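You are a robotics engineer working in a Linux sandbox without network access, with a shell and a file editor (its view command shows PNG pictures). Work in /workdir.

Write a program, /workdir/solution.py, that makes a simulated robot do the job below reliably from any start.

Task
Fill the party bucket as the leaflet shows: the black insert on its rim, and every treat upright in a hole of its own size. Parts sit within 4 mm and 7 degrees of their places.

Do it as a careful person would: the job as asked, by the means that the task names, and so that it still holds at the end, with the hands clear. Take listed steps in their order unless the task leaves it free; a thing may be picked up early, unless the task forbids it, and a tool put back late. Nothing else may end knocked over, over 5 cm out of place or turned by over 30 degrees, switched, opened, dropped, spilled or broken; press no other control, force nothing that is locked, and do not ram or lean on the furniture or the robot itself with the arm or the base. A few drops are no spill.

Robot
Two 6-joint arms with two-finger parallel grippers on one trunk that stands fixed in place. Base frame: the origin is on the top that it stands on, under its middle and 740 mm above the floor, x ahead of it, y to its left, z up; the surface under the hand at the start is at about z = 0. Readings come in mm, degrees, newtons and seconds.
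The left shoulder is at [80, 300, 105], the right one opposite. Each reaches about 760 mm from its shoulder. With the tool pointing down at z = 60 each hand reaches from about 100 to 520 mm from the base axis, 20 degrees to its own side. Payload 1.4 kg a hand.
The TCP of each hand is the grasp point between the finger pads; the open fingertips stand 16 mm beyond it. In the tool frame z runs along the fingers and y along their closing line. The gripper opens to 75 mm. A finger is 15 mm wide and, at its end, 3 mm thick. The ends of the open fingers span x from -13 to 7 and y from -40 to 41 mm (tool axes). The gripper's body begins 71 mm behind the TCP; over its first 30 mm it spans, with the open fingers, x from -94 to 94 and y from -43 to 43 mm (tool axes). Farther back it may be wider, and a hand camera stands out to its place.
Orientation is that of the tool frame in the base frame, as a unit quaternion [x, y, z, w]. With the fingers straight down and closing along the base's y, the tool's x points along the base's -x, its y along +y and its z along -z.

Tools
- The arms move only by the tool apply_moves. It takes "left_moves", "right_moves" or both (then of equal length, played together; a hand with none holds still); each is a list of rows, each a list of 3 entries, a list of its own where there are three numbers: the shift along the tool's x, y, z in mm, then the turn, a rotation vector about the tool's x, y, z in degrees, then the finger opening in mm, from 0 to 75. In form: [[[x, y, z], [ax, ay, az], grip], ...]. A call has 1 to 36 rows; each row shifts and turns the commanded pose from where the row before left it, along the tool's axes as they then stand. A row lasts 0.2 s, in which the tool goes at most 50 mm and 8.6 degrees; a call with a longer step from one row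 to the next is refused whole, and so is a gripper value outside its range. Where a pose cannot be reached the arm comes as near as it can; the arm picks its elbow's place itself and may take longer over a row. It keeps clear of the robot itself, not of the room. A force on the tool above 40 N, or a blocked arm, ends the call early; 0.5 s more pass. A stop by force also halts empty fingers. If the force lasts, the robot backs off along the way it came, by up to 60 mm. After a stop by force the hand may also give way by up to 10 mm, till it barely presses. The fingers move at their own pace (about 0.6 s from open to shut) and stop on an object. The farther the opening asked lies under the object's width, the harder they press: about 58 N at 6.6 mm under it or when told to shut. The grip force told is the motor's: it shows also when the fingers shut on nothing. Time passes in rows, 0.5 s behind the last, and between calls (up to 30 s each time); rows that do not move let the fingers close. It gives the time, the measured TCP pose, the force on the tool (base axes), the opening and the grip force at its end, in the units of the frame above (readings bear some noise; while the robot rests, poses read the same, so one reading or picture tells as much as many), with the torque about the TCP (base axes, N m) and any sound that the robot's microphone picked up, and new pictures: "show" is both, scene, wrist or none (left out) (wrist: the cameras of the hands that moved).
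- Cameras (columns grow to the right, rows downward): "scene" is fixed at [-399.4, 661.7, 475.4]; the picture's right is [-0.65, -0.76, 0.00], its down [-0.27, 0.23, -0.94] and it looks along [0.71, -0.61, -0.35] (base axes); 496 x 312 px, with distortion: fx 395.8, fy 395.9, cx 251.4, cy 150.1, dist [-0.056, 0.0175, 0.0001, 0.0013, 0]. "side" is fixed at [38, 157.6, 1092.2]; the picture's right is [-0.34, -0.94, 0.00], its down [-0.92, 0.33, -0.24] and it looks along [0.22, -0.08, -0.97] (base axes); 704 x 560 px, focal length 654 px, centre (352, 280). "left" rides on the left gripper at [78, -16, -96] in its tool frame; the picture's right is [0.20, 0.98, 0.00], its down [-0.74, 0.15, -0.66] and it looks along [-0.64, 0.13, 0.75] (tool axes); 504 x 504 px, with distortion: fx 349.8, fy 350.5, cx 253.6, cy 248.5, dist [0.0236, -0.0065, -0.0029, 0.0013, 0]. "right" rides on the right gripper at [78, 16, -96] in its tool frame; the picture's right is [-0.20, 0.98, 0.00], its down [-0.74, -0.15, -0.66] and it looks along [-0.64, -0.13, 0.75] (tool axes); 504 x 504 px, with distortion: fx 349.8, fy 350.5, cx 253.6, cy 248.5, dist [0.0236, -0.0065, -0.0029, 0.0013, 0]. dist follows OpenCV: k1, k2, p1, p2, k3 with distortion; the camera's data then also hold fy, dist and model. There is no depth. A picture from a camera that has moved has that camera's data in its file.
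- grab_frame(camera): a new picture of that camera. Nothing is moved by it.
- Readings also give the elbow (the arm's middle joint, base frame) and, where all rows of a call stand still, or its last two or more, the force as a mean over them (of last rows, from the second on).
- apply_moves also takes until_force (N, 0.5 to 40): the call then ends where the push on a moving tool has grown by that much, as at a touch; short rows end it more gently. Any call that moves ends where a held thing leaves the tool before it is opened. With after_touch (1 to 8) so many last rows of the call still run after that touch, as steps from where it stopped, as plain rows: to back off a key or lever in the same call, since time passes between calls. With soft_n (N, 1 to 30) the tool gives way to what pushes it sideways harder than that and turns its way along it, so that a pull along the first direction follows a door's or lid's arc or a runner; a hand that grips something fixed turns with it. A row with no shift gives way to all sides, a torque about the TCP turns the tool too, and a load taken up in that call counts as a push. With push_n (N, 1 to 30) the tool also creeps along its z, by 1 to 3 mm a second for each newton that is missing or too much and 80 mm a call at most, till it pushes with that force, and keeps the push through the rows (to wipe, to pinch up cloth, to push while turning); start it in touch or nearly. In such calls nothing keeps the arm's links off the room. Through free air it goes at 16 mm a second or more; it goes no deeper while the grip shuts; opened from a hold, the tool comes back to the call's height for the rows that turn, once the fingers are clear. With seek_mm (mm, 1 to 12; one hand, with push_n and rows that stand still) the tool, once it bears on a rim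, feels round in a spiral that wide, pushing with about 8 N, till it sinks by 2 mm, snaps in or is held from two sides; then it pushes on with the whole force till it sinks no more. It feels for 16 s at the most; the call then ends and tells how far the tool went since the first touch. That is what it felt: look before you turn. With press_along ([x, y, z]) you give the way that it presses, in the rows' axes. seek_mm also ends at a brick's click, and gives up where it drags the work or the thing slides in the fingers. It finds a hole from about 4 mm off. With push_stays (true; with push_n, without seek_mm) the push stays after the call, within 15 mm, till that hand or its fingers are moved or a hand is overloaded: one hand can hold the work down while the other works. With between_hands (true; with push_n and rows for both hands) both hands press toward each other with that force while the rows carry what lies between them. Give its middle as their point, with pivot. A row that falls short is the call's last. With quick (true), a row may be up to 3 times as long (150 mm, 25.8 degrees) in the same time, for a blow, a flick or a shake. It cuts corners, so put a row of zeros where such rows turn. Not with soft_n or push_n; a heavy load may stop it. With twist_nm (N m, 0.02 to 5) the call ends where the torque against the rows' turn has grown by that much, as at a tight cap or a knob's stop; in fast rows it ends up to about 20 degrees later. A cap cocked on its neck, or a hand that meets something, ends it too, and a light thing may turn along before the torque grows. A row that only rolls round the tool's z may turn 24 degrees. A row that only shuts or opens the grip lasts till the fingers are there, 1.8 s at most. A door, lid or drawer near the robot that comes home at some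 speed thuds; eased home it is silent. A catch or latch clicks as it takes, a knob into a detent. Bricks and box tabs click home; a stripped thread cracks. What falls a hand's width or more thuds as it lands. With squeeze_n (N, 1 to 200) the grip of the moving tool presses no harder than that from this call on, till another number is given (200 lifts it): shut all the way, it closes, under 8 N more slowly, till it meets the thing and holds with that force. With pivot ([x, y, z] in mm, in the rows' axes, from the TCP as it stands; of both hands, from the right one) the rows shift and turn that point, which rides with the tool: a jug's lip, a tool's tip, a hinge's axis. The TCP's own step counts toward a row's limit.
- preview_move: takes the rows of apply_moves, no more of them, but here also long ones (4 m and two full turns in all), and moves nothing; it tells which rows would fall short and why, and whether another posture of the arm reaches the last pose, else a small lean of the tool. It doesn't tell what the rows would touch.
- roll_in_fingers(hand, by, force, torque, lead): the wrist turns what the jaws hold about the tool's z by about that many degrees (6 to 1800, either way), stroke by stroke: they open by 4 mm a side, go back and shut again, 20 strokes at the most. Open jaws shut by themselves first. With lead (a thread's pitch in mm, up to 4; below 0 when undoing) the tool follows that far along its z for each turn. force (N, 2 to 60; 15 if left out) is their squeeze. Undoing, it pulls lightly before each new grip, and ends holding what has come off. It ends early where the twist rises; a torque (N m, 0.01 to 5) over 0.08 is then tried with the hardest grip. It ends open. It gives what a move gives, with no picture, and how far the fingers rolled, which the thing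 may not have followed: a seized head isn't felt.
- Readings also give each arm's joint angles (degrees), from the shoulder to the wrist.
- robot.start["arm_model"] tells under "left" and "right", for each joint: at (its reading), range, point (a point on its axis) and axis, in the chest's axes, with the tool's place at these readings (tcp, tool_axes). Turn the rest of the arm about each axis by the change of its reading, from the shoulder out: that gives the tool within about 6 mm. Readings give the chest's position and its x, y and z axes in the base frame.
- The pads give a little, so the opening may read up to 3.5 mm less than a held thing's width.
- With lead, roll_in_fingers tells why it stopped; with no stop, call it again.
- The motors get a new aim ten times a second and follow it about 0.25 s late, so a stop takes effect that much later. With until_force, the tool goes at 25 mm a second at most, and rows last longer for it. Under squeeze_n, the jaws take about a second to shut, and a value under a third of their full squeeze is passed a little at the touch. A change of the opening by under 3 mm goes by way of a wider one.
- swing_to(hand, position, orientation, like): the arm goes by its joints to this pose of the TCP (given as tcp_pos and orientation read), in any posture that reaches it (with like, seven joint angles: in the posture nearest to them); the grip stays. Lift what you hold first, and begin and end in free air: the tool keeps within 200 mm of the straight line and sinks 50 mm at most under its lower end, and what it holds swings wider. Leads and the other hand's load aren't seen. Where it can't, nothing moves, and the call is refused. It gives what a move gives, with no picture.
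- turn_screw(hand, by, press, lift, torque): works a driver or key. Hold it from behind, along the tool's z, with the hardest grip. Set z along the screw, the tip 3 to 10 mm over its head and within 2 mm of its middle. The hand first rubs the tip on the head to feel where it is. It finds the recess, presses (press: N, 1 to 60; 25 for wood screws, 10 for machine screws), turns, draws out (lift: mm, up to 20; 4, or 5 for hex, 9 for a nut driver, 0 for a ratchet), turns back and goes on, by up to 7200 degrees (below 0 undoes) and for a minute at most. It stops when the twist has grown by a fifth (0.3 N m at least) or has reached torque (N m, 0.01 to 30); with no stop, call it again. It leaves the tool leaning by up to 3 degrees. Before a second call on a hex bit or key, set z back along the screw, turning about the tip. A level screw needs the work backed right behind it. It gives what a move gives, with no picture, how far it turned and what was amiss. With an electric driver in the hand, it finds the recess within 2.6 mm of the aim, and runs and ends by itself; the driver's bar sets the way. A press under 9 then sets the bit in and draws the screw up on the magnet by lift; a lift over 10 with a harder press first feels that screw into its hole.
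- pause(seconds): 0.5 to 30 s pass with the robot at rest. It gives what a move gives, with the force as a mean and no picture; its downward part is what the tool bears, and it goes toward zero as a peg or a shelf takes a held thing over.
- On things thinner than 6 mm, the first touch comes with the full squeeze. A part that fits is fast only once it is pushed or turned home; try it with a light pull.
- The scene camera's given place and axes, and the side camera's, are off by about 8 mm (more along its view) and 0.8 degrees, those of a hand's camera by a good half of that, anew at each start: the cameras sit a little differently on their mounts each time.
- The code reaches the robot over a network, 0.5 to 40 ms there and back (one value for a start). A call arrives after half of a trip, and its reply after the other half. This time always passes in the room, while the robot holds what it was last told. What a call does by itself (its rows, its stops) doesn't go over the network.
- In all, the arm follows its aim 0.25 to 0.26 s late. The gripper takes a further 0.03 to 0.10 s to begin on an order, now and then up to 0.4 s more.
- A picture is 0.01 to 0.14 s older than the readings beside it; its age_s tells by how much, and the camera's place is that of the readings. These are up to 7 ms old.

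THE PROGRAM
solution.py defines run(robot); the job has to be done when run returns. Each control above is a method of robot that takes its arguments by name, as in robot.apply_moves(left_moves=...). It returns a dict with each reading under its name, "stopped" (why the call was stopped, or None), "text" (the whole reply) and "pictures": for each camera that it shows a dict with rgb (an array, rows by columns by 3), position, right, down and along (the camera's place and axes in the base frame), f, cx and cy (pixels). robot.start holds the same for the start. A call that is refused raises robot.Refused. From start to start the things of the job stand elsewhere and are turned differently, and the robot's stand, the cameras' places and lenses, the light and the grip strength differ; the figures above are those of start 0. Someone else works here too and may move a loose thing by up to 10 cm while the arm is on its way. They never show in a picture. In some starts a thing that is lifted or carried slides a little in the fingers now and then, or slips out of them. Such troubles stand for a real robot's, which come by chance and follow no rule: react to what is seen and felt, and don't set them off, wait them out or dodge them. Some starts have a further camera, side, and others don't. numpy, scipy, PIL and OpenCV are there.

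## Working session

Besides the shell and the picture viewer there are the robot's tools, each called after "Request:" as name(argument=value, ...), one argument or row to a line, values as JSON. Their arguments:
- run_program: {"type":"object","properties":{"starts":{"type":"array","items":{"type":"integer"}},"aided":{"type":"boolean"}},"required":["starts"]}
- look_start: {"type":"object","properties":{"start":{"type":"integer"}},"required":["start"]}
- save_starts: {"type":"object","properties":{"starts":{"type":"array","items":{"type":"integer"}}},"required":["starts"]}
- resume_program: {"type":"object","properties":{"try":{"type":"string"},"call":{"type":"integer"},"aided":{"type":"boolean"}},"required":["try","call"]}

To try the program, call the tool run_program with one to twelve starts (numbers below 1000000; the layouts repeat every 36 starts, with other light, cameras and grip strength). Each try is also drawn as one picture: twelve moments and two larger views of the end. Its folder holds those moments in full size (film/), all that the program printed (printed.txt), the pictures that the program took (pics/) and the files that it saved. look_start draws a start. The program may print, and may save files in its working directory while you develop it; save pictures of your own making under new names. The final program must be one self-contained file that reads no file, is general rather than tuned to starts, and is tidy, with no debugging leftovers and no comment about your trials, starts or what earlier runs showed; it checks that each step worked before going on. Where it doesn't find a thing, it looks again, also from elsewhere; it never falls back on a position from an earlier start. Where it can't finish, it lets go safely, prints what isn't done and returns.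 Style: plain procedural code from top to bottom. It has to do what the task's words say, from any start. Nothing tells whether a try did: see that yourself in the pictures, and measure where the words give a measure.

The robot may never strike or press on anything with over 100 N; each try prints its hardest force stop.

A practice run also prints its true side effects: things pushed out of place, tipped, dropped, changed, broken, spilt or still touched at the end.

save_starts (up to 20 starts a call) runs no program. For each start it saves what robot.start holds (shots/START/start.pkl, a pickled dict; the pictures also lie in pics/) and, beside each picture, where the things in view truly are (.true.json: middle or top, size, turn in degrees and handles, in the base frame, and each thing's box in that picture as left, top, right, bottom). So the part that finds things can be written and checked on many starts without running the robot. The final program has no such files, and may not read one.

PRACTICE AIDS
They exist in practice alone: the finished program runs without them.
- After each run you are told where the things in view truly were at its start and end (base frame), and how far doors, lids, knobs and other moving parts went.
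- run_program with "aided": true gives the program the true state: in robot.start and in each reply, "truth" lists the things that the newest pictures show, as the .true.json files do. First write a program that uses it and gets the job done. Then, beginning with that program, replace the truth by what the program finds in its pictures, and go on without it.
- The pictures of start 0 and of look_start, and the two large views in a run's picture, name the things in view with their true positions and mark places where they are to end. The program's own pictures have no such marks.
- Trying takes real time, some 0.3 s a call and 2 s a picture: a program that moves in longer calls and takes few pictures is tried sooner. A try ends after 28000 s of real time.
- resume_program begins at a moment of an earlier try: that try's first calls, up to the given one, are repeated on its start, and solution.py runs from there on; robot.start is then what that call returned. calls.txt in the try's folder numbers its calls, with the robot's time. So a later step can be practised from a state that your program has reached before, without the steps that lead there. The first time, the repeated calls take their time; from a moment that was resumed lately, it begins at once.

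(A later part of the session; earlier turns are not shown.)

```bash
cd /workdir && cat > survey.py <<'E'
import json,glob,os,pickle,numpy as np
for s in range(36):
    d=f'shots/{s}/pics'
    if not os.path.exists(d): continue
    T={}
    for f in glob.glob(d+'/*.true.json'):
        for t in json.load(open(f))['things']:
            T[(t['name'],tuple(t['centre']))]=t
    st=pickle.load(open(f'shots/{s}/start.pkl','rb'))
    print('==',s,list(st['pictures']),st['left_tcp_pos'],st['right_tcp_pos'], np.round(st['pictures']['scene']['position']), np.round(st['pictures']['side']['position']) if 'side' in st['pictures'] else None)
    names={}
    for (n,c),t in T.items(): names.setdefault(n,[]).append(t)
    for n,l in names.items():
        print('   ',n,l[0]['size'],l[0]['foot_top_z'],[tuple(int(x) for x in t['centre'][:2]) for t in l], l[0]['yaw'])
E
python3 survey.py
```

```text
== 0 ['scene', 'right', 'left', 'side'] [395.9, 297.1, 115.3] [397.9, -296.8, 120.4] [-399.  662.  475.] [  38.  158. 1092.]
    party bucket [174.0, 174.0, 144.0] [0.0, 144.0] [(310, 128)] 179.0
    treat insert [178.0, 178.0, 49.0] [0.0, 49.0] [(261, 354)] -80.0
    sweet tube [25.0, 25.0, 79.0] [5.0, 84.0] [(325, -22), (313, -79), (302, -136), (290, -192)] 46.0
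    bubble tube [17.0, 17.0, 75.0] [5.0, 80.0] [(262, -9), (251, -66), (239, -123), (227, -180)] -102.0
    pumpkin lollipop [27.0, 27.0, 98.0] [4.0, 104.0] [(387, -36), (377, -93), (366, -149), (355, -205)] -166.0
    ball of twine [74.0, 74.0, 72.0] [0.0, 72.0] [(271, -342)] -78.0
    leaflet [420.0, 193.0, 265.0] [0.0, 265.0] [(581, 288)] -86.0
== 1 ['scene', 'right', 'left', 'side'] [396.0, 296.6, 113.3] [397.7, -297.2, 120.2] [-408. 1085.  640.] [ -66.  322. 1406.]
    party bucket [174.0, 174.0, 144.0] [0.0, 144.0] [(335, 130)] -167.0
    treat insert [178.0, 178.0, 49.0] [0.0, 49.0] [(272, 408)] -67.0
    sweet tube [25.0, 25.0, 79.0] [5.0, 84.0] [(281, -39), (299, -94), (316, -149), (334, -204)] 76.0
    bubble tube [17.0, 17.0, 75.0] [5.0, 80.0] [(220, -58), (238, -113), (255, -169), (273, -224)] -72.0
    pumpkin lollipop [27.0, 27.0, 98.0] [4.0, 104.0] [(342, -21), (361, -76), (379, -130), (397, -184)] -136.0
    ball of twine [74.0, 74.0, 72.0] [0.0, 72.0] [(246, -352)] -73.0
    treat block [220.0, 175.0, 26.0] [0.0, 26.0] [(308, -121)] -72.0
== 2 ['scene', 'right', 'left', 'side'] [398.7, 297.0, 117.7] [397.8, -296.9, 121.1] [ -64.  -44. 1105.] [ 430.  621. 1427.]
    party bucket [174.0, 174.0, 144.0] [0.0, 144.0] [(318, 125)] -180.0
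    treat insert [178.0, 178.0, 49.0] [0.0, 49.0] [(336, 354)] -72.0
    sweet tube [25.0, 25.0, 79.0] [5.0, 84.0] [(355, -19), (350, -77), (345, -135), (340, -192)] 53.0
    bubble tube [17.0, 17.0, 75.0] [5.0, 80.0] [(291, -14), (286, -71), (281, -129), (276, -187)] -95.0
    pumpkin lollipop [27.0, 27.0, 98.0] [4.0, 104.0] [(418, -26), (414, -84), (410, -141), (405, -198)] -159.0
    ball of twine [74.0, 74.0, 72.0] [0.0, 72.0] [(255, -286)] -85.0
    leaflet [420.0, 193.0, 265.0] [0.0, 265.0] [(593, 396)] -98.0
== 3 ['scene', 'right', 'left', 'side'] [397.1, 296.7, 113.0] [398.1, -297.4, 120.0] [-253.  852.  541.] [-128.  278. 1075.]
    party bucket [174.0, 174.0, 144.0] [0.0, 144.0] [(302, 117)] 180.0
    treat insert [178.0, 178.0, 49.0] [0.0, 49.0] [(300, 377)] -67.0
    sweet tube [25.0, 25.0, 79.0] [5.0, 84.0] [(173, -26), (185, -82), (196, -139), (207, -196)] 69.0
    bubble tube [17.0, 17.0, 75.0] [5.0, 80.0] [(111, -38), (122, -95), (133, -152), (145, -209)] -79.0
    pumpkin lollipop [27.0, 27.0, 98.0] [4.0, 104.0] [(236, -15), (249, -71), (261, -127), (272, -183)] -143.0
    leaflet [420.0, 193.0, 265.0] [0.0, 265.0] [(567, 267)] -95.0
    ball of twine [74.0, 74.0, 72.0] [0.0, 72.0] [(237, -339)] -67.0
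== 4 ['scene', 'right', 'left', 'side'] [399.2, 297.1, 118.0] [398.3, -297.1, 120.8] [-319.  684.  511.] [ -96.  261. 1392.]
    party bucket [174.0, 174.0, 144.0] [0.0, 144.0] [(295, 125)] 180.0
    treat insert [178.0, 178.0, 49.0] [0.0, 49.0] [(334, 338)] -77.0
    sweet tube [25.0, 25.0, 79.0] [5.0, 84.0] [(355, -17), (362, -75), (368, -132), (375, -190)] 65.0
    bubble tube [17.0, 17.0, 75.0] [5.0, 80.0] [(291, -25), (298, -82), (305, -140), (312, -197)] -83.0
    pumpkin lollipop [27.0, 27.0, 98.0] [4.0, 104.0] [(418, -11), (426, -69), (434, -125), (441, -182)] -147.0
    ball of twine [74.0, 74.0, 72.0] [0.0, 72.0] [(321, -343)] -101.0
    leaflet [420.0, 193.0, 265.0] [0.0, 265.0] [(572, 276)] -90.0
== 5 ['scene', 'right', 'left', 'side'] [395.9, 297.1, 128.0] [397.9, -297.0, 123.4] [-455.  768.  552.] [ 200.  175. 1199.]
    party bucket [174.0, 174.0, 144.0] [0.0, 144.0] [(271, 119)] -163.0
    treat insert [178.0, 178.0, 49.0] [0.0, 49.0] [(334, 400)] -90.0
    sweet tube [25.0, 25.0, 79.0] [5.0, 84.0] [(191, -39), (184, -96), (177, -154), (170, -211)] 51.0
    bubble tube [17.0, 17.0, 75.0] [5.0, 80.0] [(128, -31), (121, -88), (113, -146), (106, -203)] -97.0
    pumpkin lollipop [27.0, 27.0, 98.0] [4.0, 104.0] [(254, -48), (248, -106), (242, -163), (235, -219)] -161.0
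    ball of twine [74.0, 74.0, 72.0] [0.0, 72.0] [(285, -359)] -106.0
    leaflet [420.0, 193.0, 265.0] [0.0, 265.0] [(612, 366)] -87.0
== 6 ['scene', 'right', 'left', 'side'] [397.8, 297.0, 106.8] [397.2, -297.3, 121.5] [-232.  753.  560.] [  -8.   26. 1058.]
    party bucket [174.0, 174.0, 144.0] [0.0, 144.0] [(300, 139)] 177.0
    treat insert [178.0, 178.0, 49.0] [0.0, 49.0] [(307, 392)] -86.0
    sweet tube [25.0, 25.0, 79.0] [5.0, 84.0] [(345, -46), (339, -104), (333, -162), (327, -219)] 52.0
    bubble tube [17.0, 17.0, 75.0] [5.0, 80.0] [(282, -39), (275, -97), (269, -155), (263, -212)] -96.0
    pumpkin lollipop [27.0, 27.0, 98.0] [4.0, 104.0] [(408, -55), (403, -112), (398, -169), (392, -226)] -160.0
    leaflet [420.0, 193.0, 265.0] [0.0, 265.0] [(549, 266)] -93.0
    ball of twine [74.0, 74.0, 72.0] [0.0, 72.0] [(264, -330)] -117.0
== 7 ['scene', 'right', 'left', 'side'] [397.1, 296.9, 132.4] [397.8, -297.5, 119.6] [-324.  689.  532.] [-125.  152. 1393.]
    party bucket [174.0, 174.0, 144.0] [0.0, 144.0] [(263, 122)] -180.0
    treat insert [178.0, 178.0, 49.0] [0.0, 49.0] [(249, 364)] -63.0
    sweet tube [25.0, 25.0, 79.0] [5.0, 84.0] [(279, -39), (298, -94), (317, -149), (336, -204)] 77.0
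    bubble tube [17.0, 17.0, 75.0] [5.0, 80.0] [(218, -61), (237, -115), (257, -170), (276, -225)] -71.0
    pumpkin lollipop [27.0, 27.0, 98.0] [4.0, 104.0] [(339, -20), (360, -74), (379, -128), (398, -181)] -135.0
    ball of twine [74.0, 74.0, 72.0] [0.0, 72.0] [(317, -328)] -62.0
    treat block [220.0, 175.0, 26.0] [0.0, 26.0] [(307, -122)] -71.0
== 9 ['scene', 'right', 'left', 'side'] [397.1, 297.0, 116.7] [397.7, -297.1, 120.7] [-470.  706.  495.] [ -66.  265. 1105.]
    party bucket [174.0, 174.0, 144.0] [0.0, 144.0] [(330, 144)] -175.0
    treat insert [178.0, 178.0, 49.0] [0.0, 49.0] [(320, 381)] -61.0
    sweet tube [25.0, 25.0, 79.0] [5.0, 84.0] [(253, -24), (236, -80), (219, -135), (202, -191)] 41.0
    bubble tube [17.0, 17.0, 75.0] [5.0, 80.0] [(191, -6), (175, -61), (158, -117), (141, -172)] -107.0
    pumpkin lollipop [27.0, 27.0, 98.0] [4.0, 104.0] [(313, -44), (298, -100), (282, -155), (266, -209)] -171.0
    ball of twine [74.0, 74.0, 72.0] [0.0, 72.0] [(273, -299)] -87.0
    leaflet [420.0, 193.0, 265.0] [0.0, 265.0] [(575, 335)] -85.0
== 10 ['scene', 'right', 'left', 'side'] [398.1, 296.6, 104.3] [398.0, -297.3, 119.2] [-86.  24. 625.] [ 100.  227. 1087.]
    party bucket [174.0, 174.0, 144.0] [0.0, 144.0] [(241, 76)] 149.0
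    treat insert [178.0, 178.0, 49.0] [0.0, 49.0] [(258, 378)] -78.0
    sweet tube [25.0, 25.0, 79.0] [5.0, 84.0] [(263, -43), (269, -101), (274, -159), (280, -217)] 64.0
    bubble tube [17.0, 17.0, 75.0] [5.0, 80.0] [(199, -50), (205, -107), (210, -165), (216, -223)] -84.0
    pumpkin lollipop [27.0, 27.0, 98.0] [4.0, 104.0] [(327, -39), (333, -97), (340, -153), (345, -210)] -148.0
    leaflet [420.0, 193.0, 265.0] [0.0, 265.0] [(547, 233)] -98.0
    ball of twine [74.0, 74.0, 72.0] [0.0, 72.0] [(232, -313)] -87.0
== 11 ['scene', 'right', 'left', 'side'] [397.3, 297.4, 113.6] [398.4, -297.2, 120.6] [-174.  270. 1415.] [ 573.  231. 1098.]
    party bucket [174.0, 174.0, 144.0] [0.0, 144.0] [(305, 136)] -157.0
    treat insert [178.0, 178.0, 49.0] [0.0, 49.0] [(304, 385)] -77.0
    sweet tube [25.0, 25.0, 79.0] [5.0, 84.0] [(353, -27), (348, -84), (342, -142), (336, -200)] 52.0
    bubble tube [17.0, 17.0, 75.0] [5.0, 80.0] [(289, -20), (284, -78), (278, -136), (273, -194)] -96.0
    pumpkin lollipop [27.0, 27.0, 98.0] [4.0, 104.0] [(416, -34), (412, -92), (407, -149), (402, -206)] -160.0
    ball of twine [74.0, 74.0, 72.0] [0.0, 72.0] [(335, -286)] -93.0
    leaflet [420.0, 193.0, 265.0] [0.0, 265.0] [(594, 329)] -99.0
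== 12 ['scene', 'right', 'left', 'side'] [394.0, 296.5, 113.3] [398.2, -297.1, 119.5] [ 400.   52. 1049.] [-244.  574. 1113.]
    party bucket [174.0, 174.0, 144.0] [0.0, 144.0] [(288, -74)] 176.0
    treat insert [178.0, 178.0, 49.0] [0.0, 49.0] [(198, 139)] -86.0
    sweet tube [25.0, 25.0, 79.0] [5.0, 84.0] [(298, -221), (296, -279), (295, -337), (293, -395)] 56.0
    bubble tube [17.0, 17.0, 75.0] [5.0, 80.0] [(234, -219), (232, -277), (231, -335), (229, -393)] -92.0
    pumpkin lollipop [27.0, 27.0, 98.0] [4.0, 104.0] [(362, -224), (361, -282), (360, -339), (359, -396)] -156.0
    long leg [96.0, 12.0, 64.0] [5.0, 70.0] [(369, 406)] -90.0
    treat block [220.0, 175.0, 26.0] [0.0, 26.0] [(296, -308)] -92.0
== 13 ['scene', 'right', 'left', 'side'] [397.9, 297.5, 123.5] [398.8, -297.1, 127.0] [ 179.   37. 1138.] [ -99.  821. 1204.]
    party bucket [174.0, 174.0, 144.0] [0.0, 144.0] [(310, 120)] -180.0
    treat insert [178.0, 178.0, 49.0] [0.0, 49.0] [(247, 345)] -104.0
    sweet tube [25.0, 25.0, 79.0] [5.0, 84.0] [(394, -35), (381, -91), (368, -148), (355, -204)] 45.0
    bubble tube [17.0, 17.0, 75.0] [5.0, 80.0] [(332, -20), (319, -77), (305, -133), (292, -190)] -103.0
    pumpkin lollipop [27.0, 27.0, 98.0] [4.0, 104.0] [(456, -51), (444, -107), (432, -163), (419, -219)] -167.0
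    ball of twine [74.0, 74.0, 72.0] [0.0, 72.0] [(328, -353)] -108.0
    leaflet [420.0, 193.0, 265.0] [0.0, 265.0] [(554, 329)] -100.0
== 14 ['scene', 'right', 'left', 'side'] [397.6, 296.9, 116.8] [397.9, -297.0, 120.5] [-297.  781.  471.] [ 209. -115. 1118.]
    party bucket [174.0, 174.0, 144.0] [0.0, 144.0] [(295, 125)] 180.0
    treat insert [178.0, 178.0, 49.0] [0.0, 49.0] [(250, 319)] -91.0
    sweet tube [25.0, 25.0, 79.0] [5.0, 84.0] [(259, -17), (270, -74), (280, -131), (290, -188)] 68.0
    bubble tube [17.0, 17.0, 75.0] [5.0, 80.0] [(196, -28), (207, -85), (217, -142), (227, -199)] -80.0
    pumpkin lollipop [27.0, 27.0, 98.0] [4.0, 104.0] [(322, -7), (334, -64), (345, -120), (355, -176)] -144.0
    leaflet [420.0, 193.0, 265.0] [0.0, 265.0] [(545, 258)] -96.0
    ball of twine [74.0, 74.0, 72.0] [0.0, 72.0] [(264, -317)] -90.0
== 15 ['scene', 'right', 'left', 'side'] [397.3, 297.2, 111.9] [159.2, -541.3, 131.7] [ 215. -298. 1174.] [-478.  979.  639.]
    party bucket [174.0, 174.0, 144.0] [0.0, 144.0] [(307, -105)] 169.0
    treat insert [178.0, 178.0, 49.0] [0.0, 49.0] [(177, 132)] -81.0
    sweet tube [25.0, 25.0, 79.0] [5.0, 84.0] [(328, -257), (328, -315), (328, -373), (327, -431)] 58.0
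    bubble tube [17.0, 17.0, 75.0] [5.0, 80.0] [(264, -257), (264, -315), (264, -373), (263, -431)] -90.0
    pumpkin lollipop [27.0, 27.0, 98.0] [4.0, 104.0] [(390, -259), (393, -317), (393, -374), (393, -431)] -154.0
    long leg [96.0, 12.0, 64.0] [5.0, 70.0] [(369, 406), (323, 406)] -90.0
== 16 ['scene', 'right', 'left', 'side'] [397.5, 296.9, 104.7] [397.6, -297.5, 120.7] [-225.  868.  480.] [-196. -260.  944.]
    party bucket [174.0, 174.0, 144.0] [0.0, 144.0] [(308, 140)] -171.0
    treat insert [178.0, 178.0, 49.0] [0.0, 49.0] [(323, 403)] -63.0
    sweet tube [25.0, 25.0, 79.0] [5.0, 84.0] [(255, -32), (246, -89), (238, -146), (229, -204)] 49.0
    bubble tube [17.0, 17.0, 75.0] [5.0, 80.0] [(192, -22), (183, -79), (174, -137), (165, -194)] -99.0
    pumpkin lollipop [27.0, 27.0, 98.0] [4.0, 104.0] [(318, -43), (310, -101), (302, -157), (294, -213)] -163.0
    ball of twine [74.0, 74.0, 72.0] [0.0, 72.0] [(299, -323)] -79.0
    leaflet [420.0, 193.0, 265.0] [0.0, 265.0] [(573, 189)] -95.0
== 17 ['scene', 'right', 'left', 'side'] [396.4, 297.6, 114.0] [187.5, -627.4, 119.9] [  -4.    3. 1111.] [ 462. -502. 1443.]
    party bucket [174.0, 174.0, 144.0] [0.0, 144.0] [(276, -185)] 172.0
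    treat insert [178.0, 178.0, 49.0] [0.0, 49.0] [(211, 60)] -45.0
    sweet tube [25.0, 25.0, 79.0] [5.0, 84.0] [(294, -335), (289, -393), (284, -451), (280, -509)] 53.0
    bubble tube [17.0, 17.0, 75.0] [5.0, 80.0] [(230, -330), (225, -388), (221, -446), (216, -503)] -95.0
    pumpkin lollipop [27.0, 27.0, 98.0] [4.0, 104.0] [(357, -342), (354, -400), (350, -457), (345, -514)] -159.0
    long leg [96.0, 12.0, 64.0] [5.0, 70.0] [(369, 306), (323, 306)] -90.0
== 18 ['scene', 'right', 'left', 'side'] [399.3, 296.8, 119.3] [186.8, -627.6, 120.7] [-97. -28. 605.] [ 130. -146. 1180.]
    party bucket [174.0, 174.0, 144.0] [0.0, 144.0] [(293, -175)] 153.0
    treat insert [178.0, 178.0, 49.0] [0.0, 49.0] [(192, 54)] -79.0
    sweet tube [25.0, 25.0, 79.0] [5.0, 84.0] [(406, -331), (390, -387), (375, -443), (359, -499)] 42.0
    bubble tube [17.0, 17.0, 75.0] [5.0, 80.0] [(344, -314), (329, -370), (313, -426), (298, -482)] -106.0
    pumpkin lollipop [27.0, 27.0, 98.0] [4.0, 104.0] [(467, -350), (453, -406), (438, -461), (423, -516)] -170.0
    long leg [96.0, 12.0, 64.0] [5.0, 70.0] [(369, 306), (323, 306)] -90.0
== 19 ['scene', 'right', 'left', 'side'] [397.6, 297.4, 122.2] [396.0, -296.9, 118.1] [-290.  868.  544.] [ -41.  218. 1144.]
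    party bucket [174.0, 174.0, 144.0] [0.0, 144.0] [(313, 183)] -151.0
    treat insert [178.0, 178.0, 49.0] [0.0, 49.0] [(288, 385)] -87.0
    sweet tube [25.0, 25.0, 79.0] [5.0, 84.0] [(280, -42), (278, -100), (276, -158), (274, -216)] 56.0
    bubble tube [17.0, 17.0, 75.0] [5.0, 80.0] [(216, -40), (214, -98), (212, -156), (210, -214)] -92.0
    pumpkin lollipop [27.0, 27.0, 98.0] [4.0, 104.0] [(344, -46), (343, -104), (342, -161), (340, -218)] -156.0
    ball of twine [74.0, 74.0, 72.0] [0.0, 72.0] [(231, -308)] -74.0
    leaflet [420.0, 193.0, 265.0] [0.0, 265.0] [(589, 380)] -96.0
== 20 ['scene', 'right', 'left', 'side'] [397.4, 296.8, 113.1] [398.1, -297.0, 120.2] [ -34.  246. 1056.] [ 224. -222. 1424.]
    party bucket [174.0, 174.0, 144.0] [0.0, 144.0] [(260, 131)] -149.0
    treat insert [178.0, 178.0, 49.0] [0.0, 49.0] [(270, 390)] -81.0
    sweet tube [25.0, 25.0, 79.0] [5.0, 84.0] [(332, -42), (341, -99), (349, -157), (357, -214)] 66.0
    bubble tube [17.0, 17.0, 75.0] [5.0, 80.0] [(269, -51), (277, -108), (286, -166), (294, -223)] -82.0
    pumpkin lollipop [27.0, 27.0, 98.0] [4.0, 104.0] [(396, -34), (405, -92), (414, -148), (422, -204)] -146.0
    ball of twine [74.0, 74.0, 72.0] [0.0, 72.0] [(260, -324)] -86.0
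    leaflet [420.0, 193.0, 265.0] [0.0, 265.0] [(567, 281)] -99.0
== 21 ['scene', 'right', 'left', 'side'] [396.7, 297.1, 117.2] [158.6, -541.0, 123.9] [ 156. -125. 1120.] [-474.  638. 1484.]
    party bucket [174.0, 174.0, 144.0] [0.0, 144.0] [(304, -186)] 179.0
    treat insert [178.0, 178.0, 49.0] [0.0, 49.0] [(208, 84)] -75.0
    sweet tube [25.0, 25.0, 79.0] [5.0, 84.0] [(381, -346), (382, -404), (382, -462), (383, -520)] 59.0
    bubble tube [17.0, 17.0, 75.0] [5.0, 80.0] [(317, -347), (318, -405), (318, -463), (319, -521)] -89.0
    pumpkin lollipop [27.0, 27.0, 98.0] [4.0, 104.0] [(445, -347), (447, -405), (448, -462), (449, -519)] -153.0
    long leg [96.0, 12.0, 64.0] [5.0, 70.0] [(369, 306), (323, 306)] -90.0
== 22 ['scene', 'right', 'left', 'side'] [397.1, 297.1, 123.6] [159.3, -541.8, 126.3] [ 174.  128. 1090.] [-502. 1149. 1008.]
    party bucket [174.0, 174.0, 144.0] [0.0, 144.0] [(268, -143)] 175.0
    treat insert [178.0, 178.0, 49.0] [0.0, 49.0] [(185, 62)] -95.0
    sweet tube [25.0, 25.0, 79.0] [5.0, 84.0] [(311, -321), (300, -378), (290, -435), (279, -492)] 48.0
    bubble tube [17.0, 17.0, 75.0] [5.0, 80.0] [(248, -309), (237, -366), (227, -423), (216, -480)] -100.0
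    pumpkin lollipop [27.0, 27.0, 98.0] [4.0, 104.0] [(373, -334), (364, -391), (354, -448), (344, -504)] -164.0
    long leg [96.0, 12.0, 64.0] [5.0, 70.0] [(369, 306), (323, 306)] -90.0
== 23 ['scene', 'right', 'left', 'side'] [395.5, 300.6, 137.5] [398.4, -297.0, 118.8] [-482. 1095.  454.] [ -24.  342. 1041.]
    party bucket [174.0, 174.0, 144.0] [0.0, 144.0] [(280, 125)] -171.0
    treat insert [178.0, 178.0, 49.0] [0.0, 49.0] [(231, 352)] -101.0
    sweet tube [25.0, 25.0, 79.0] [5.0, 84.0] [(241, -39), (252, -95), (263, -152), (275, -209)] 69.0
    bubble tube [17.0, 17.0, 75.0] [5.0, 80.0] [(178, -51), (189, -108), (200, -165), (212, -222)] -79.0
    pumpkin lollipop [27.0, 27.0, 98.0] [4.0, 104.0] [(304, -28), (316, -84), (328, -140), (339, -196)] -143.0
    leaflet [420.0, 193.0, 265.0] [0.0, 265.0] [(525, 237)] -86.0
    ball of twine [74.0, 74.0, 72.0] [0.0, 72.0] [(240, -330)] -119.0
== 24 ['scene', 'right', 'left', 'side'] [396.9, 296.8, 114.1] [397.5, -297.7, 121.3] [-528.  998.  716.] [ 342.   51. 1142.]
    party bucket [174.0, 174.0, 144.0] [0.0, 144.0] [(313, 133)] 179.0
    treat insert [178.0, 178.0, 49.0] [0.0, 49.0] [(269, 354)] -78.0
    sweet tube [25.0, 25.0, 79.0] [5.0, 84.0] [(345, -18), (351, -76), (356, -134), (362, -192)] 64.0
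    bubble tube [17.0, 17.0, 75.0] [5.0, 80.0] [(281, -25), (287, -83), (293, -140), (299, -198)] -84.0
    pumpkin lollipop [27.0, 27.0, 98.0] [4.0, 104.0] [(409, -14), (415, -71), (422, -128), (428, -185)] -148.0
    ball of twine [74.0, 74.0, 72.0] [0.0, 72.0] [(306, -342)] -65.0
    leaflet [420.0, 193.0, 265.0] [0.0, 265.0] [(555, 384)] -86.0
== 25 ['scene', 'right', 'left', 'side'] [397.5, 297.1, 128.0] [396.8, -297.6, 121.1] [ 188.   -9. 1116.] [ -26.  767. 1233.]
    party bucket [174.0, 174.0, 144.0] [0.0, 144.0] [(336, 152)] -163.0
    treat insert [178.0, 178.0, 49.0] [0.0, 49.0] [(288, 373)] -90.0
    sweet tube [25.0, 25.0, 79.0] [5.0, 84.0] [(433, -44), (403, -94), (373, -143), (343, -193)] 27.0
    bubble tube [17.0, 17.0, 75.0] [5.0, 80.0] [(378, -11), (348, -61), (318, -110), (288, -160)] -121.0
    pumpkin lollipop [27.0, 27.0, 98.0] [4.0, 104.0] [(486, -78), (458, -129), (429, -178), (399, -227)] 175.0
    leaflet [420.0, 193.0, 265.0] [0.0, 265.0] [(574, 302)] -95.0
    ball of twine [74.0, 74.0, 72.0] [0.0, 72.0] [(244, -326)] -98.0
== 26 ['scene', 'right', 'left', 'side'] [397.0, 296.8, 117.7] [394.5, -297.0, 124.9] [-140.  983.  557.] [-147.  407. 1477.]
    party bucket [174.0, 174.0, 144.0] [0.0, 144.0] [(325, 119)] -156.0
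    treat insert [178.0, 178.0, 49.0] [0.0, 49.0] [(271, 354)] -85.0
    sweet tube [25.0, 25.0, 79.0] [5.0, 84.0] [(188, -57), (191, -115), (193, -173), (195, -231)] 60.0
    bubble tube [17.0, 17.0, 75.0] [5.0, 80.0] [(125, -59), (127, -117), (129, -175), (131, -233)] -88.0
    pumpkin lollipop [27.0, 27.0, 98.0] [4.0, 104.0] [(252, -56), (255, -114), (258, -171), (260, -228)] -152.0
    ball of twine [74.0, 74.0, 72.0] [0.0, 72.0] [(235, -333)] -74.0
    leaflet [420.0, 193.0, 265.0] [0.0, 265.0] [(576, 394)] -88.0
== 27 ['scene', 'right', 'left', 'side'] [394.4, 297.1, 114.1] [397.8, -297.6, 120.3] [ -12.  327. 1057.] [ 315. -241. 1057.]
    party bucket [174.0, 174.0, 144.0] [0.0, 144.0] [(251, 133)] 173.0
    treat insert [178.0, 178.0, 49.0] [0.0, 49.0] [(330, 352)] -84.0
    sweet tube [25.0, 25.0, 79.0] [5.0, 84.0] [(258, -1), (258, -59), (258, -117), (258, -175)] 58.0
    bubble tube [17.0, 17.0, 75.0] [5.0, 80.0] [(194, -1), (194, -59), (194, -117), (194, -175)] -90.0
    pumpkin lollipop [27.0, 27.0, 98.0] [4.0, 104.0] [(322, -3), (323, -61), (324, -118), (324, -175)] -154.0
    leaflet [420.0, 193.0, 265.0] [0.0, 265.0] [(565, 276)] -87.0
    ball of twine [74.0, 74.0, 72.0] [0.0, 72.0] [(253, -313)] -77.0
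== 28 ['scene', 'right', 'left', 'side'] [397.9, 296.9, 122.5] [397.6, -297.1, 125.0] [-935. 1738.  875.] [ 161. -121. 1064.]
    party bucket [174.0, 174.0, 144.0] [0.0, 144.0] [(278, 130)] 176.0
    treat insert [178.0, 178.0, 49.0] [0.0, 49.0] [(247, 357)] -68.0
    sweet tube [25.0, 25.0, 79.0] [5.0, 84.0] [(270, -1), (270, -59), (270, -117), (269, -175)] 58.0
    bubble tube [17.0, 17.0, 75.0] [5.0, 80.0] [(206, 0), (206, -58), (206, -116), (205, -174)] -90.0
    pumpkin lollipop [27.0, 27.0, 98.0] [4.0, 104.0] [(334, -3), (335, -61), (335, -118), (335, -174)] -154.0
    ball of twine [74.0, 74.0, 72.0] [0.0, 72.0] [(275, -356)] -96.0
    leaflet [420.0, 193.0, 265.0] [0.0, 265.0] [(581, 211)] -83.0
== 29 ['scene', 'right', 'left', 'side'] [394.3, 297.7, 114.6] [397.3, -297.3, 121.0] [ -21.   28. 1131.] [ 537. -194. 1463.]
    party bucket [174.0, 174.0, 144.0] [0.0, 144.0] [(295, 125)] 180.0
    treat insert [178.0, 178.0, 49.0] [0.0, 49.0] [(284, 346)] -116.0
    sweet tube [25.0, 25.0, 79.0] [5.0, 84.0] [(346, -11), (341, -69), (336, -127), (331, -185)] 53.0
    bubble tube [17.0, 17.0, 75.0] [5.0, 80.0] [(282, -6), (277, -64), (272, -121), (267, -179)] -95.0
    pumpkin lollipop [27.0, 27.0, 98.0] [4.0, 104.0] [(409, -19), (405, -77), (401, -133), (396, -190)] -159.0
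    ball of twine [74.0, 74.0, 72.0] [0.0, 72.0] [(326, -303)] -101.0
    leaflet [420.0, 193.0, 265.0] [0.0, 265.0] [(605, 387)] -95.0
== 30 ['scene', 'right', 'left', 'side'] [399.0, 297.2, 121.5] [397.2, -296.9, 124.2] [-441. 1077.  690.] [ -80.  244. 1076.]
    party bucket [174.0, 174.0, 144.0] [0.0, 144.0] [(317, 127)] 168.0
    treat insert [178.0, 178.0, 49.0] [0.0, 49.0] [(270, 366)] -67.0
    sweet tube [25.0, 25.0, 79.0] [5.0, 84.0] [(182, -33), (184, -91), (187, -149), (189, -207)] 60.0
    bubble tube [17.0, 17.0, 75.0] [5.0, 80.0] [(118, -35), (120, -93), (123, -151), (125, -209)] -88.0
    pumpkin lollipop [27.0, 27.0, 98.0] [4.0, 104.0] [(246, -32), (249, -90), (252, -146), (255, -203)] -152.0
    ball of twine [74.0, 74.0, 72.0] [0.0, 72.0] [(281, -354)] -91.0
    leaflet [420.0, 193.0, 265.0] [0.0, 265.0] [(616, 248)] -88.0
== 32 ['scene', 'right', 'left', 'side'] [397.1, 296.9, 117.6] [397.7, -296.9, 124.6] [-425.  756.  583.] [-278.  144. 1433.]
    party bucket [174.0, 174.0, 144.0] [0.0, 144.0] [(264, 129)] -164.0
    treat insert [178.0, 178.0, 49.0] [0.0, 49.0] [(273, 375)] -101.0
    sweet tube [25.0, 25.0, 79.0] [5.0, 84.0] [(281, -27), (273, -84), (266, -142), (258, -199)] 51.0
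    bubble tube [17.0, 17.0, 75.0] [5.0, 80.0] [(217, -19), (210, -76), (202, -134), (195, -191)] -97.0
    pumpkin lollipop [27.0, 27.0, 98.0] [4.0, 104.0] [(344, -37), (337, -94), (331, -151), (324, -207)] -161.0
    ball of twine [74.0, 74.0, 72.0] [0.0, 72.0] [(248, -300)] -109.0
    leaflet [420.0, 193.0, 265.0] [0.0, 265.0] [(546, 445)] -81.0
== 33 ['scene', 'right', 'left', 'side'] [398.8, 297.8, 118.5] [398.1, -296.8, 120.6] [ 438. -158. 1144.] [  962. -1195.  1291.]
    party bucket [174.0, 174.0, 144.0] [0.0, 144.0] [(217, -90)] -8.0
    treat insert [178.0, 178.0, 49.0] [0.0, 49.0] [(297, -351)] 68.0
    sweet tube [25.0, 25.0, 79.0] [5.0, 84.0] [(262, 52), (263, 110), (263, 168), (264, 226)] -123.0
    bubble tube [17.0, 17.0, 75.0] [5.0, 80.0] [(326, 51), (327, 109), (327, 167), (328, 225)] 89.0
    pumpkin lollipop [27.0, 27.0, 98.0] [4.0, 104.0] [(198, 55), (198, 113), (198, 170), (198, 227)] 25.0
    ball of twine [74.0, 74.0, 72.0] [0.0, 72.0] [(241, 352)] 75.0
    treat block [220.0, 175.0, 26.0] [0.0, 26.0] [(263, 139)] 89.0
== 34 ['scene', 'right', 'left', 'side'] [398.1, 297.0, 118.7] [398.2, -296.8, 124.3] [-451.  791.  479.] [ -17.  260. 1136.]
    party bucket [174.0, 174.0, 144.0] [0.0, 144.0] [(249, 127)] -172.0
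    treat insert [178.0, 178.0, 49.0] [0.0, 49.0] [(276, 401)] -48.0
    sweet tube [25.0, 25.0, 79.0] [5.0, 84.0] [(172, -39), (178, -96), (184, -154), (190, -212)] 64.0
    bubble tube [17.0, 17.0, 75.0] [5.0, 80.0] [(108, -45), (114, -103), (120, -161), (126, -218)] -84.0
    pumpkin lollipop [27.0, 27.0, 98.0] [4.0, 104.0] [(235, -34), (242, -91), (249, -148), (255, -205)] -148.0
    leaflet [420.0, 193.0, 265.0] [0.0, 265.0] [(548, 334)] -90.0
    ball of twine [74.0, 74.0, 72.0] [0.0, 72.0] [(245, -310)] -96.0
== 35 ['scene', 'right', 'left', 'side'] [303.9, 297.1, 140.9] [398.1, -296.9, 120.3] [ 158.  112. 1212.] [137. 772. 996.]
    party bucket [174.0, 174.0, 144.0] [0.0, 144.0] [(266, 121)] -174.0
    treat insert [178.0, 178.0, 49.0] [0.0, 49.0] [(239, 338)] -100.0
    sweet tube [25.0, 25.0, 79.0] [5.0, 84.0] [(279, -34), (277, -92), (275, -150), (273, -208)] 56.0
    bubble tube [17.0, 17.0, 75.0] [5.0, 80.0] [(215, -32), (213, -90), (211, -148), (209, -206)] -92.0
    pumpkin lollipop [27.0, 27.0, 98.0] [4.0, 104.0] [(342, -38), (342, -96), (340, -153), (339, -210)] -156.0
    ball of twine [74.0, 74.0, 72.0] [0.0, 72.0] [(262, -324)] -119.0
    treat block [220.0, 175.0, 26.0] [0.0, 26.0] [(276, -121)] -92.0
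```

```bash
cd /workdir && cat > mont.py <<'E'
import cv2,numpy as np,os,sys
def mont(ims,cols,w=None,labels=None):
    if w: ims=[cv2.resize(i,(w,int(i.shape[0]*w/i.shape[1])),interpolation=cv2.INTER_AREA) for i in ims]
    H=max(i.shape[0] for i in ims);W=max(i.shape[1] for i in ims)
    rows=(len(ims)+cols-1)//cols
    o=np.zeros((rows*H,cols*W,3),np.uint8)
    for k,i in enumerate(ims):
        r,c=divmod(k,cols);o[r*H:r*H+i.shape[0],c*W:c*W+i.shape[1]]=i
        if labels: cv2.putText(o,str(labels[k]),(c*W+4,r*H+20),0,0.7,(0,255,255),2)
    return o
if __name__=='__main__':
    S=[s for s in range(36) if os.path.exists(f'shots/{s}')]
    for cam in ['scene','side']:
        ims=[cv2.imread(f'shots/{s}/pics/000_{cam}.png') for s in S]
        print([i.shape[:2] for i in ims])
        for k in range(3):
            cv2.imwrite(f'pics/m_{cam}{k}.png',mont(ims[k*12:k*12+12],4,496,S[k*12:k*12+12]))
E
python3 mont.py
```

```text
[(312, 496), (312, 496), (312, 496), (312, 496), (312, 496), (312, 496), (312, 496), (312, 496), (312, 496), (312, 496), (312, 496), (312, 496), (312, 496), (312, 496), (312, 496), (312, 496), (312, 496), (312, 496), (312, 496), (312, 496), (312, 496), (312, 496), (312, 496), (312, 496), (312, 496), (312, 496), (312, 496), (312, 496), (312, 496), (312, 496), (312, 496), (312, 496), (312, 496), (312, 496)]
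[(560, 704), (560, 704), (560, 704), (560, 704), (560, 704), (560, 704), (560, 704), (560, 704), (560, 704), (560, 704), (560, 704), (560, 704), (560, 704), (560, 704), (560, 704), (560, 704), (560, 704), (560, 704), (560, 704), (560, 704), (560, 704), (560, 704), (560, 704), (560, 704), (560, 704), (560, 704), (560, 704), (560, 704), (560, 704), (560, 704), (560, 704), (560, 704), (560, 704), (560, 704)]
```

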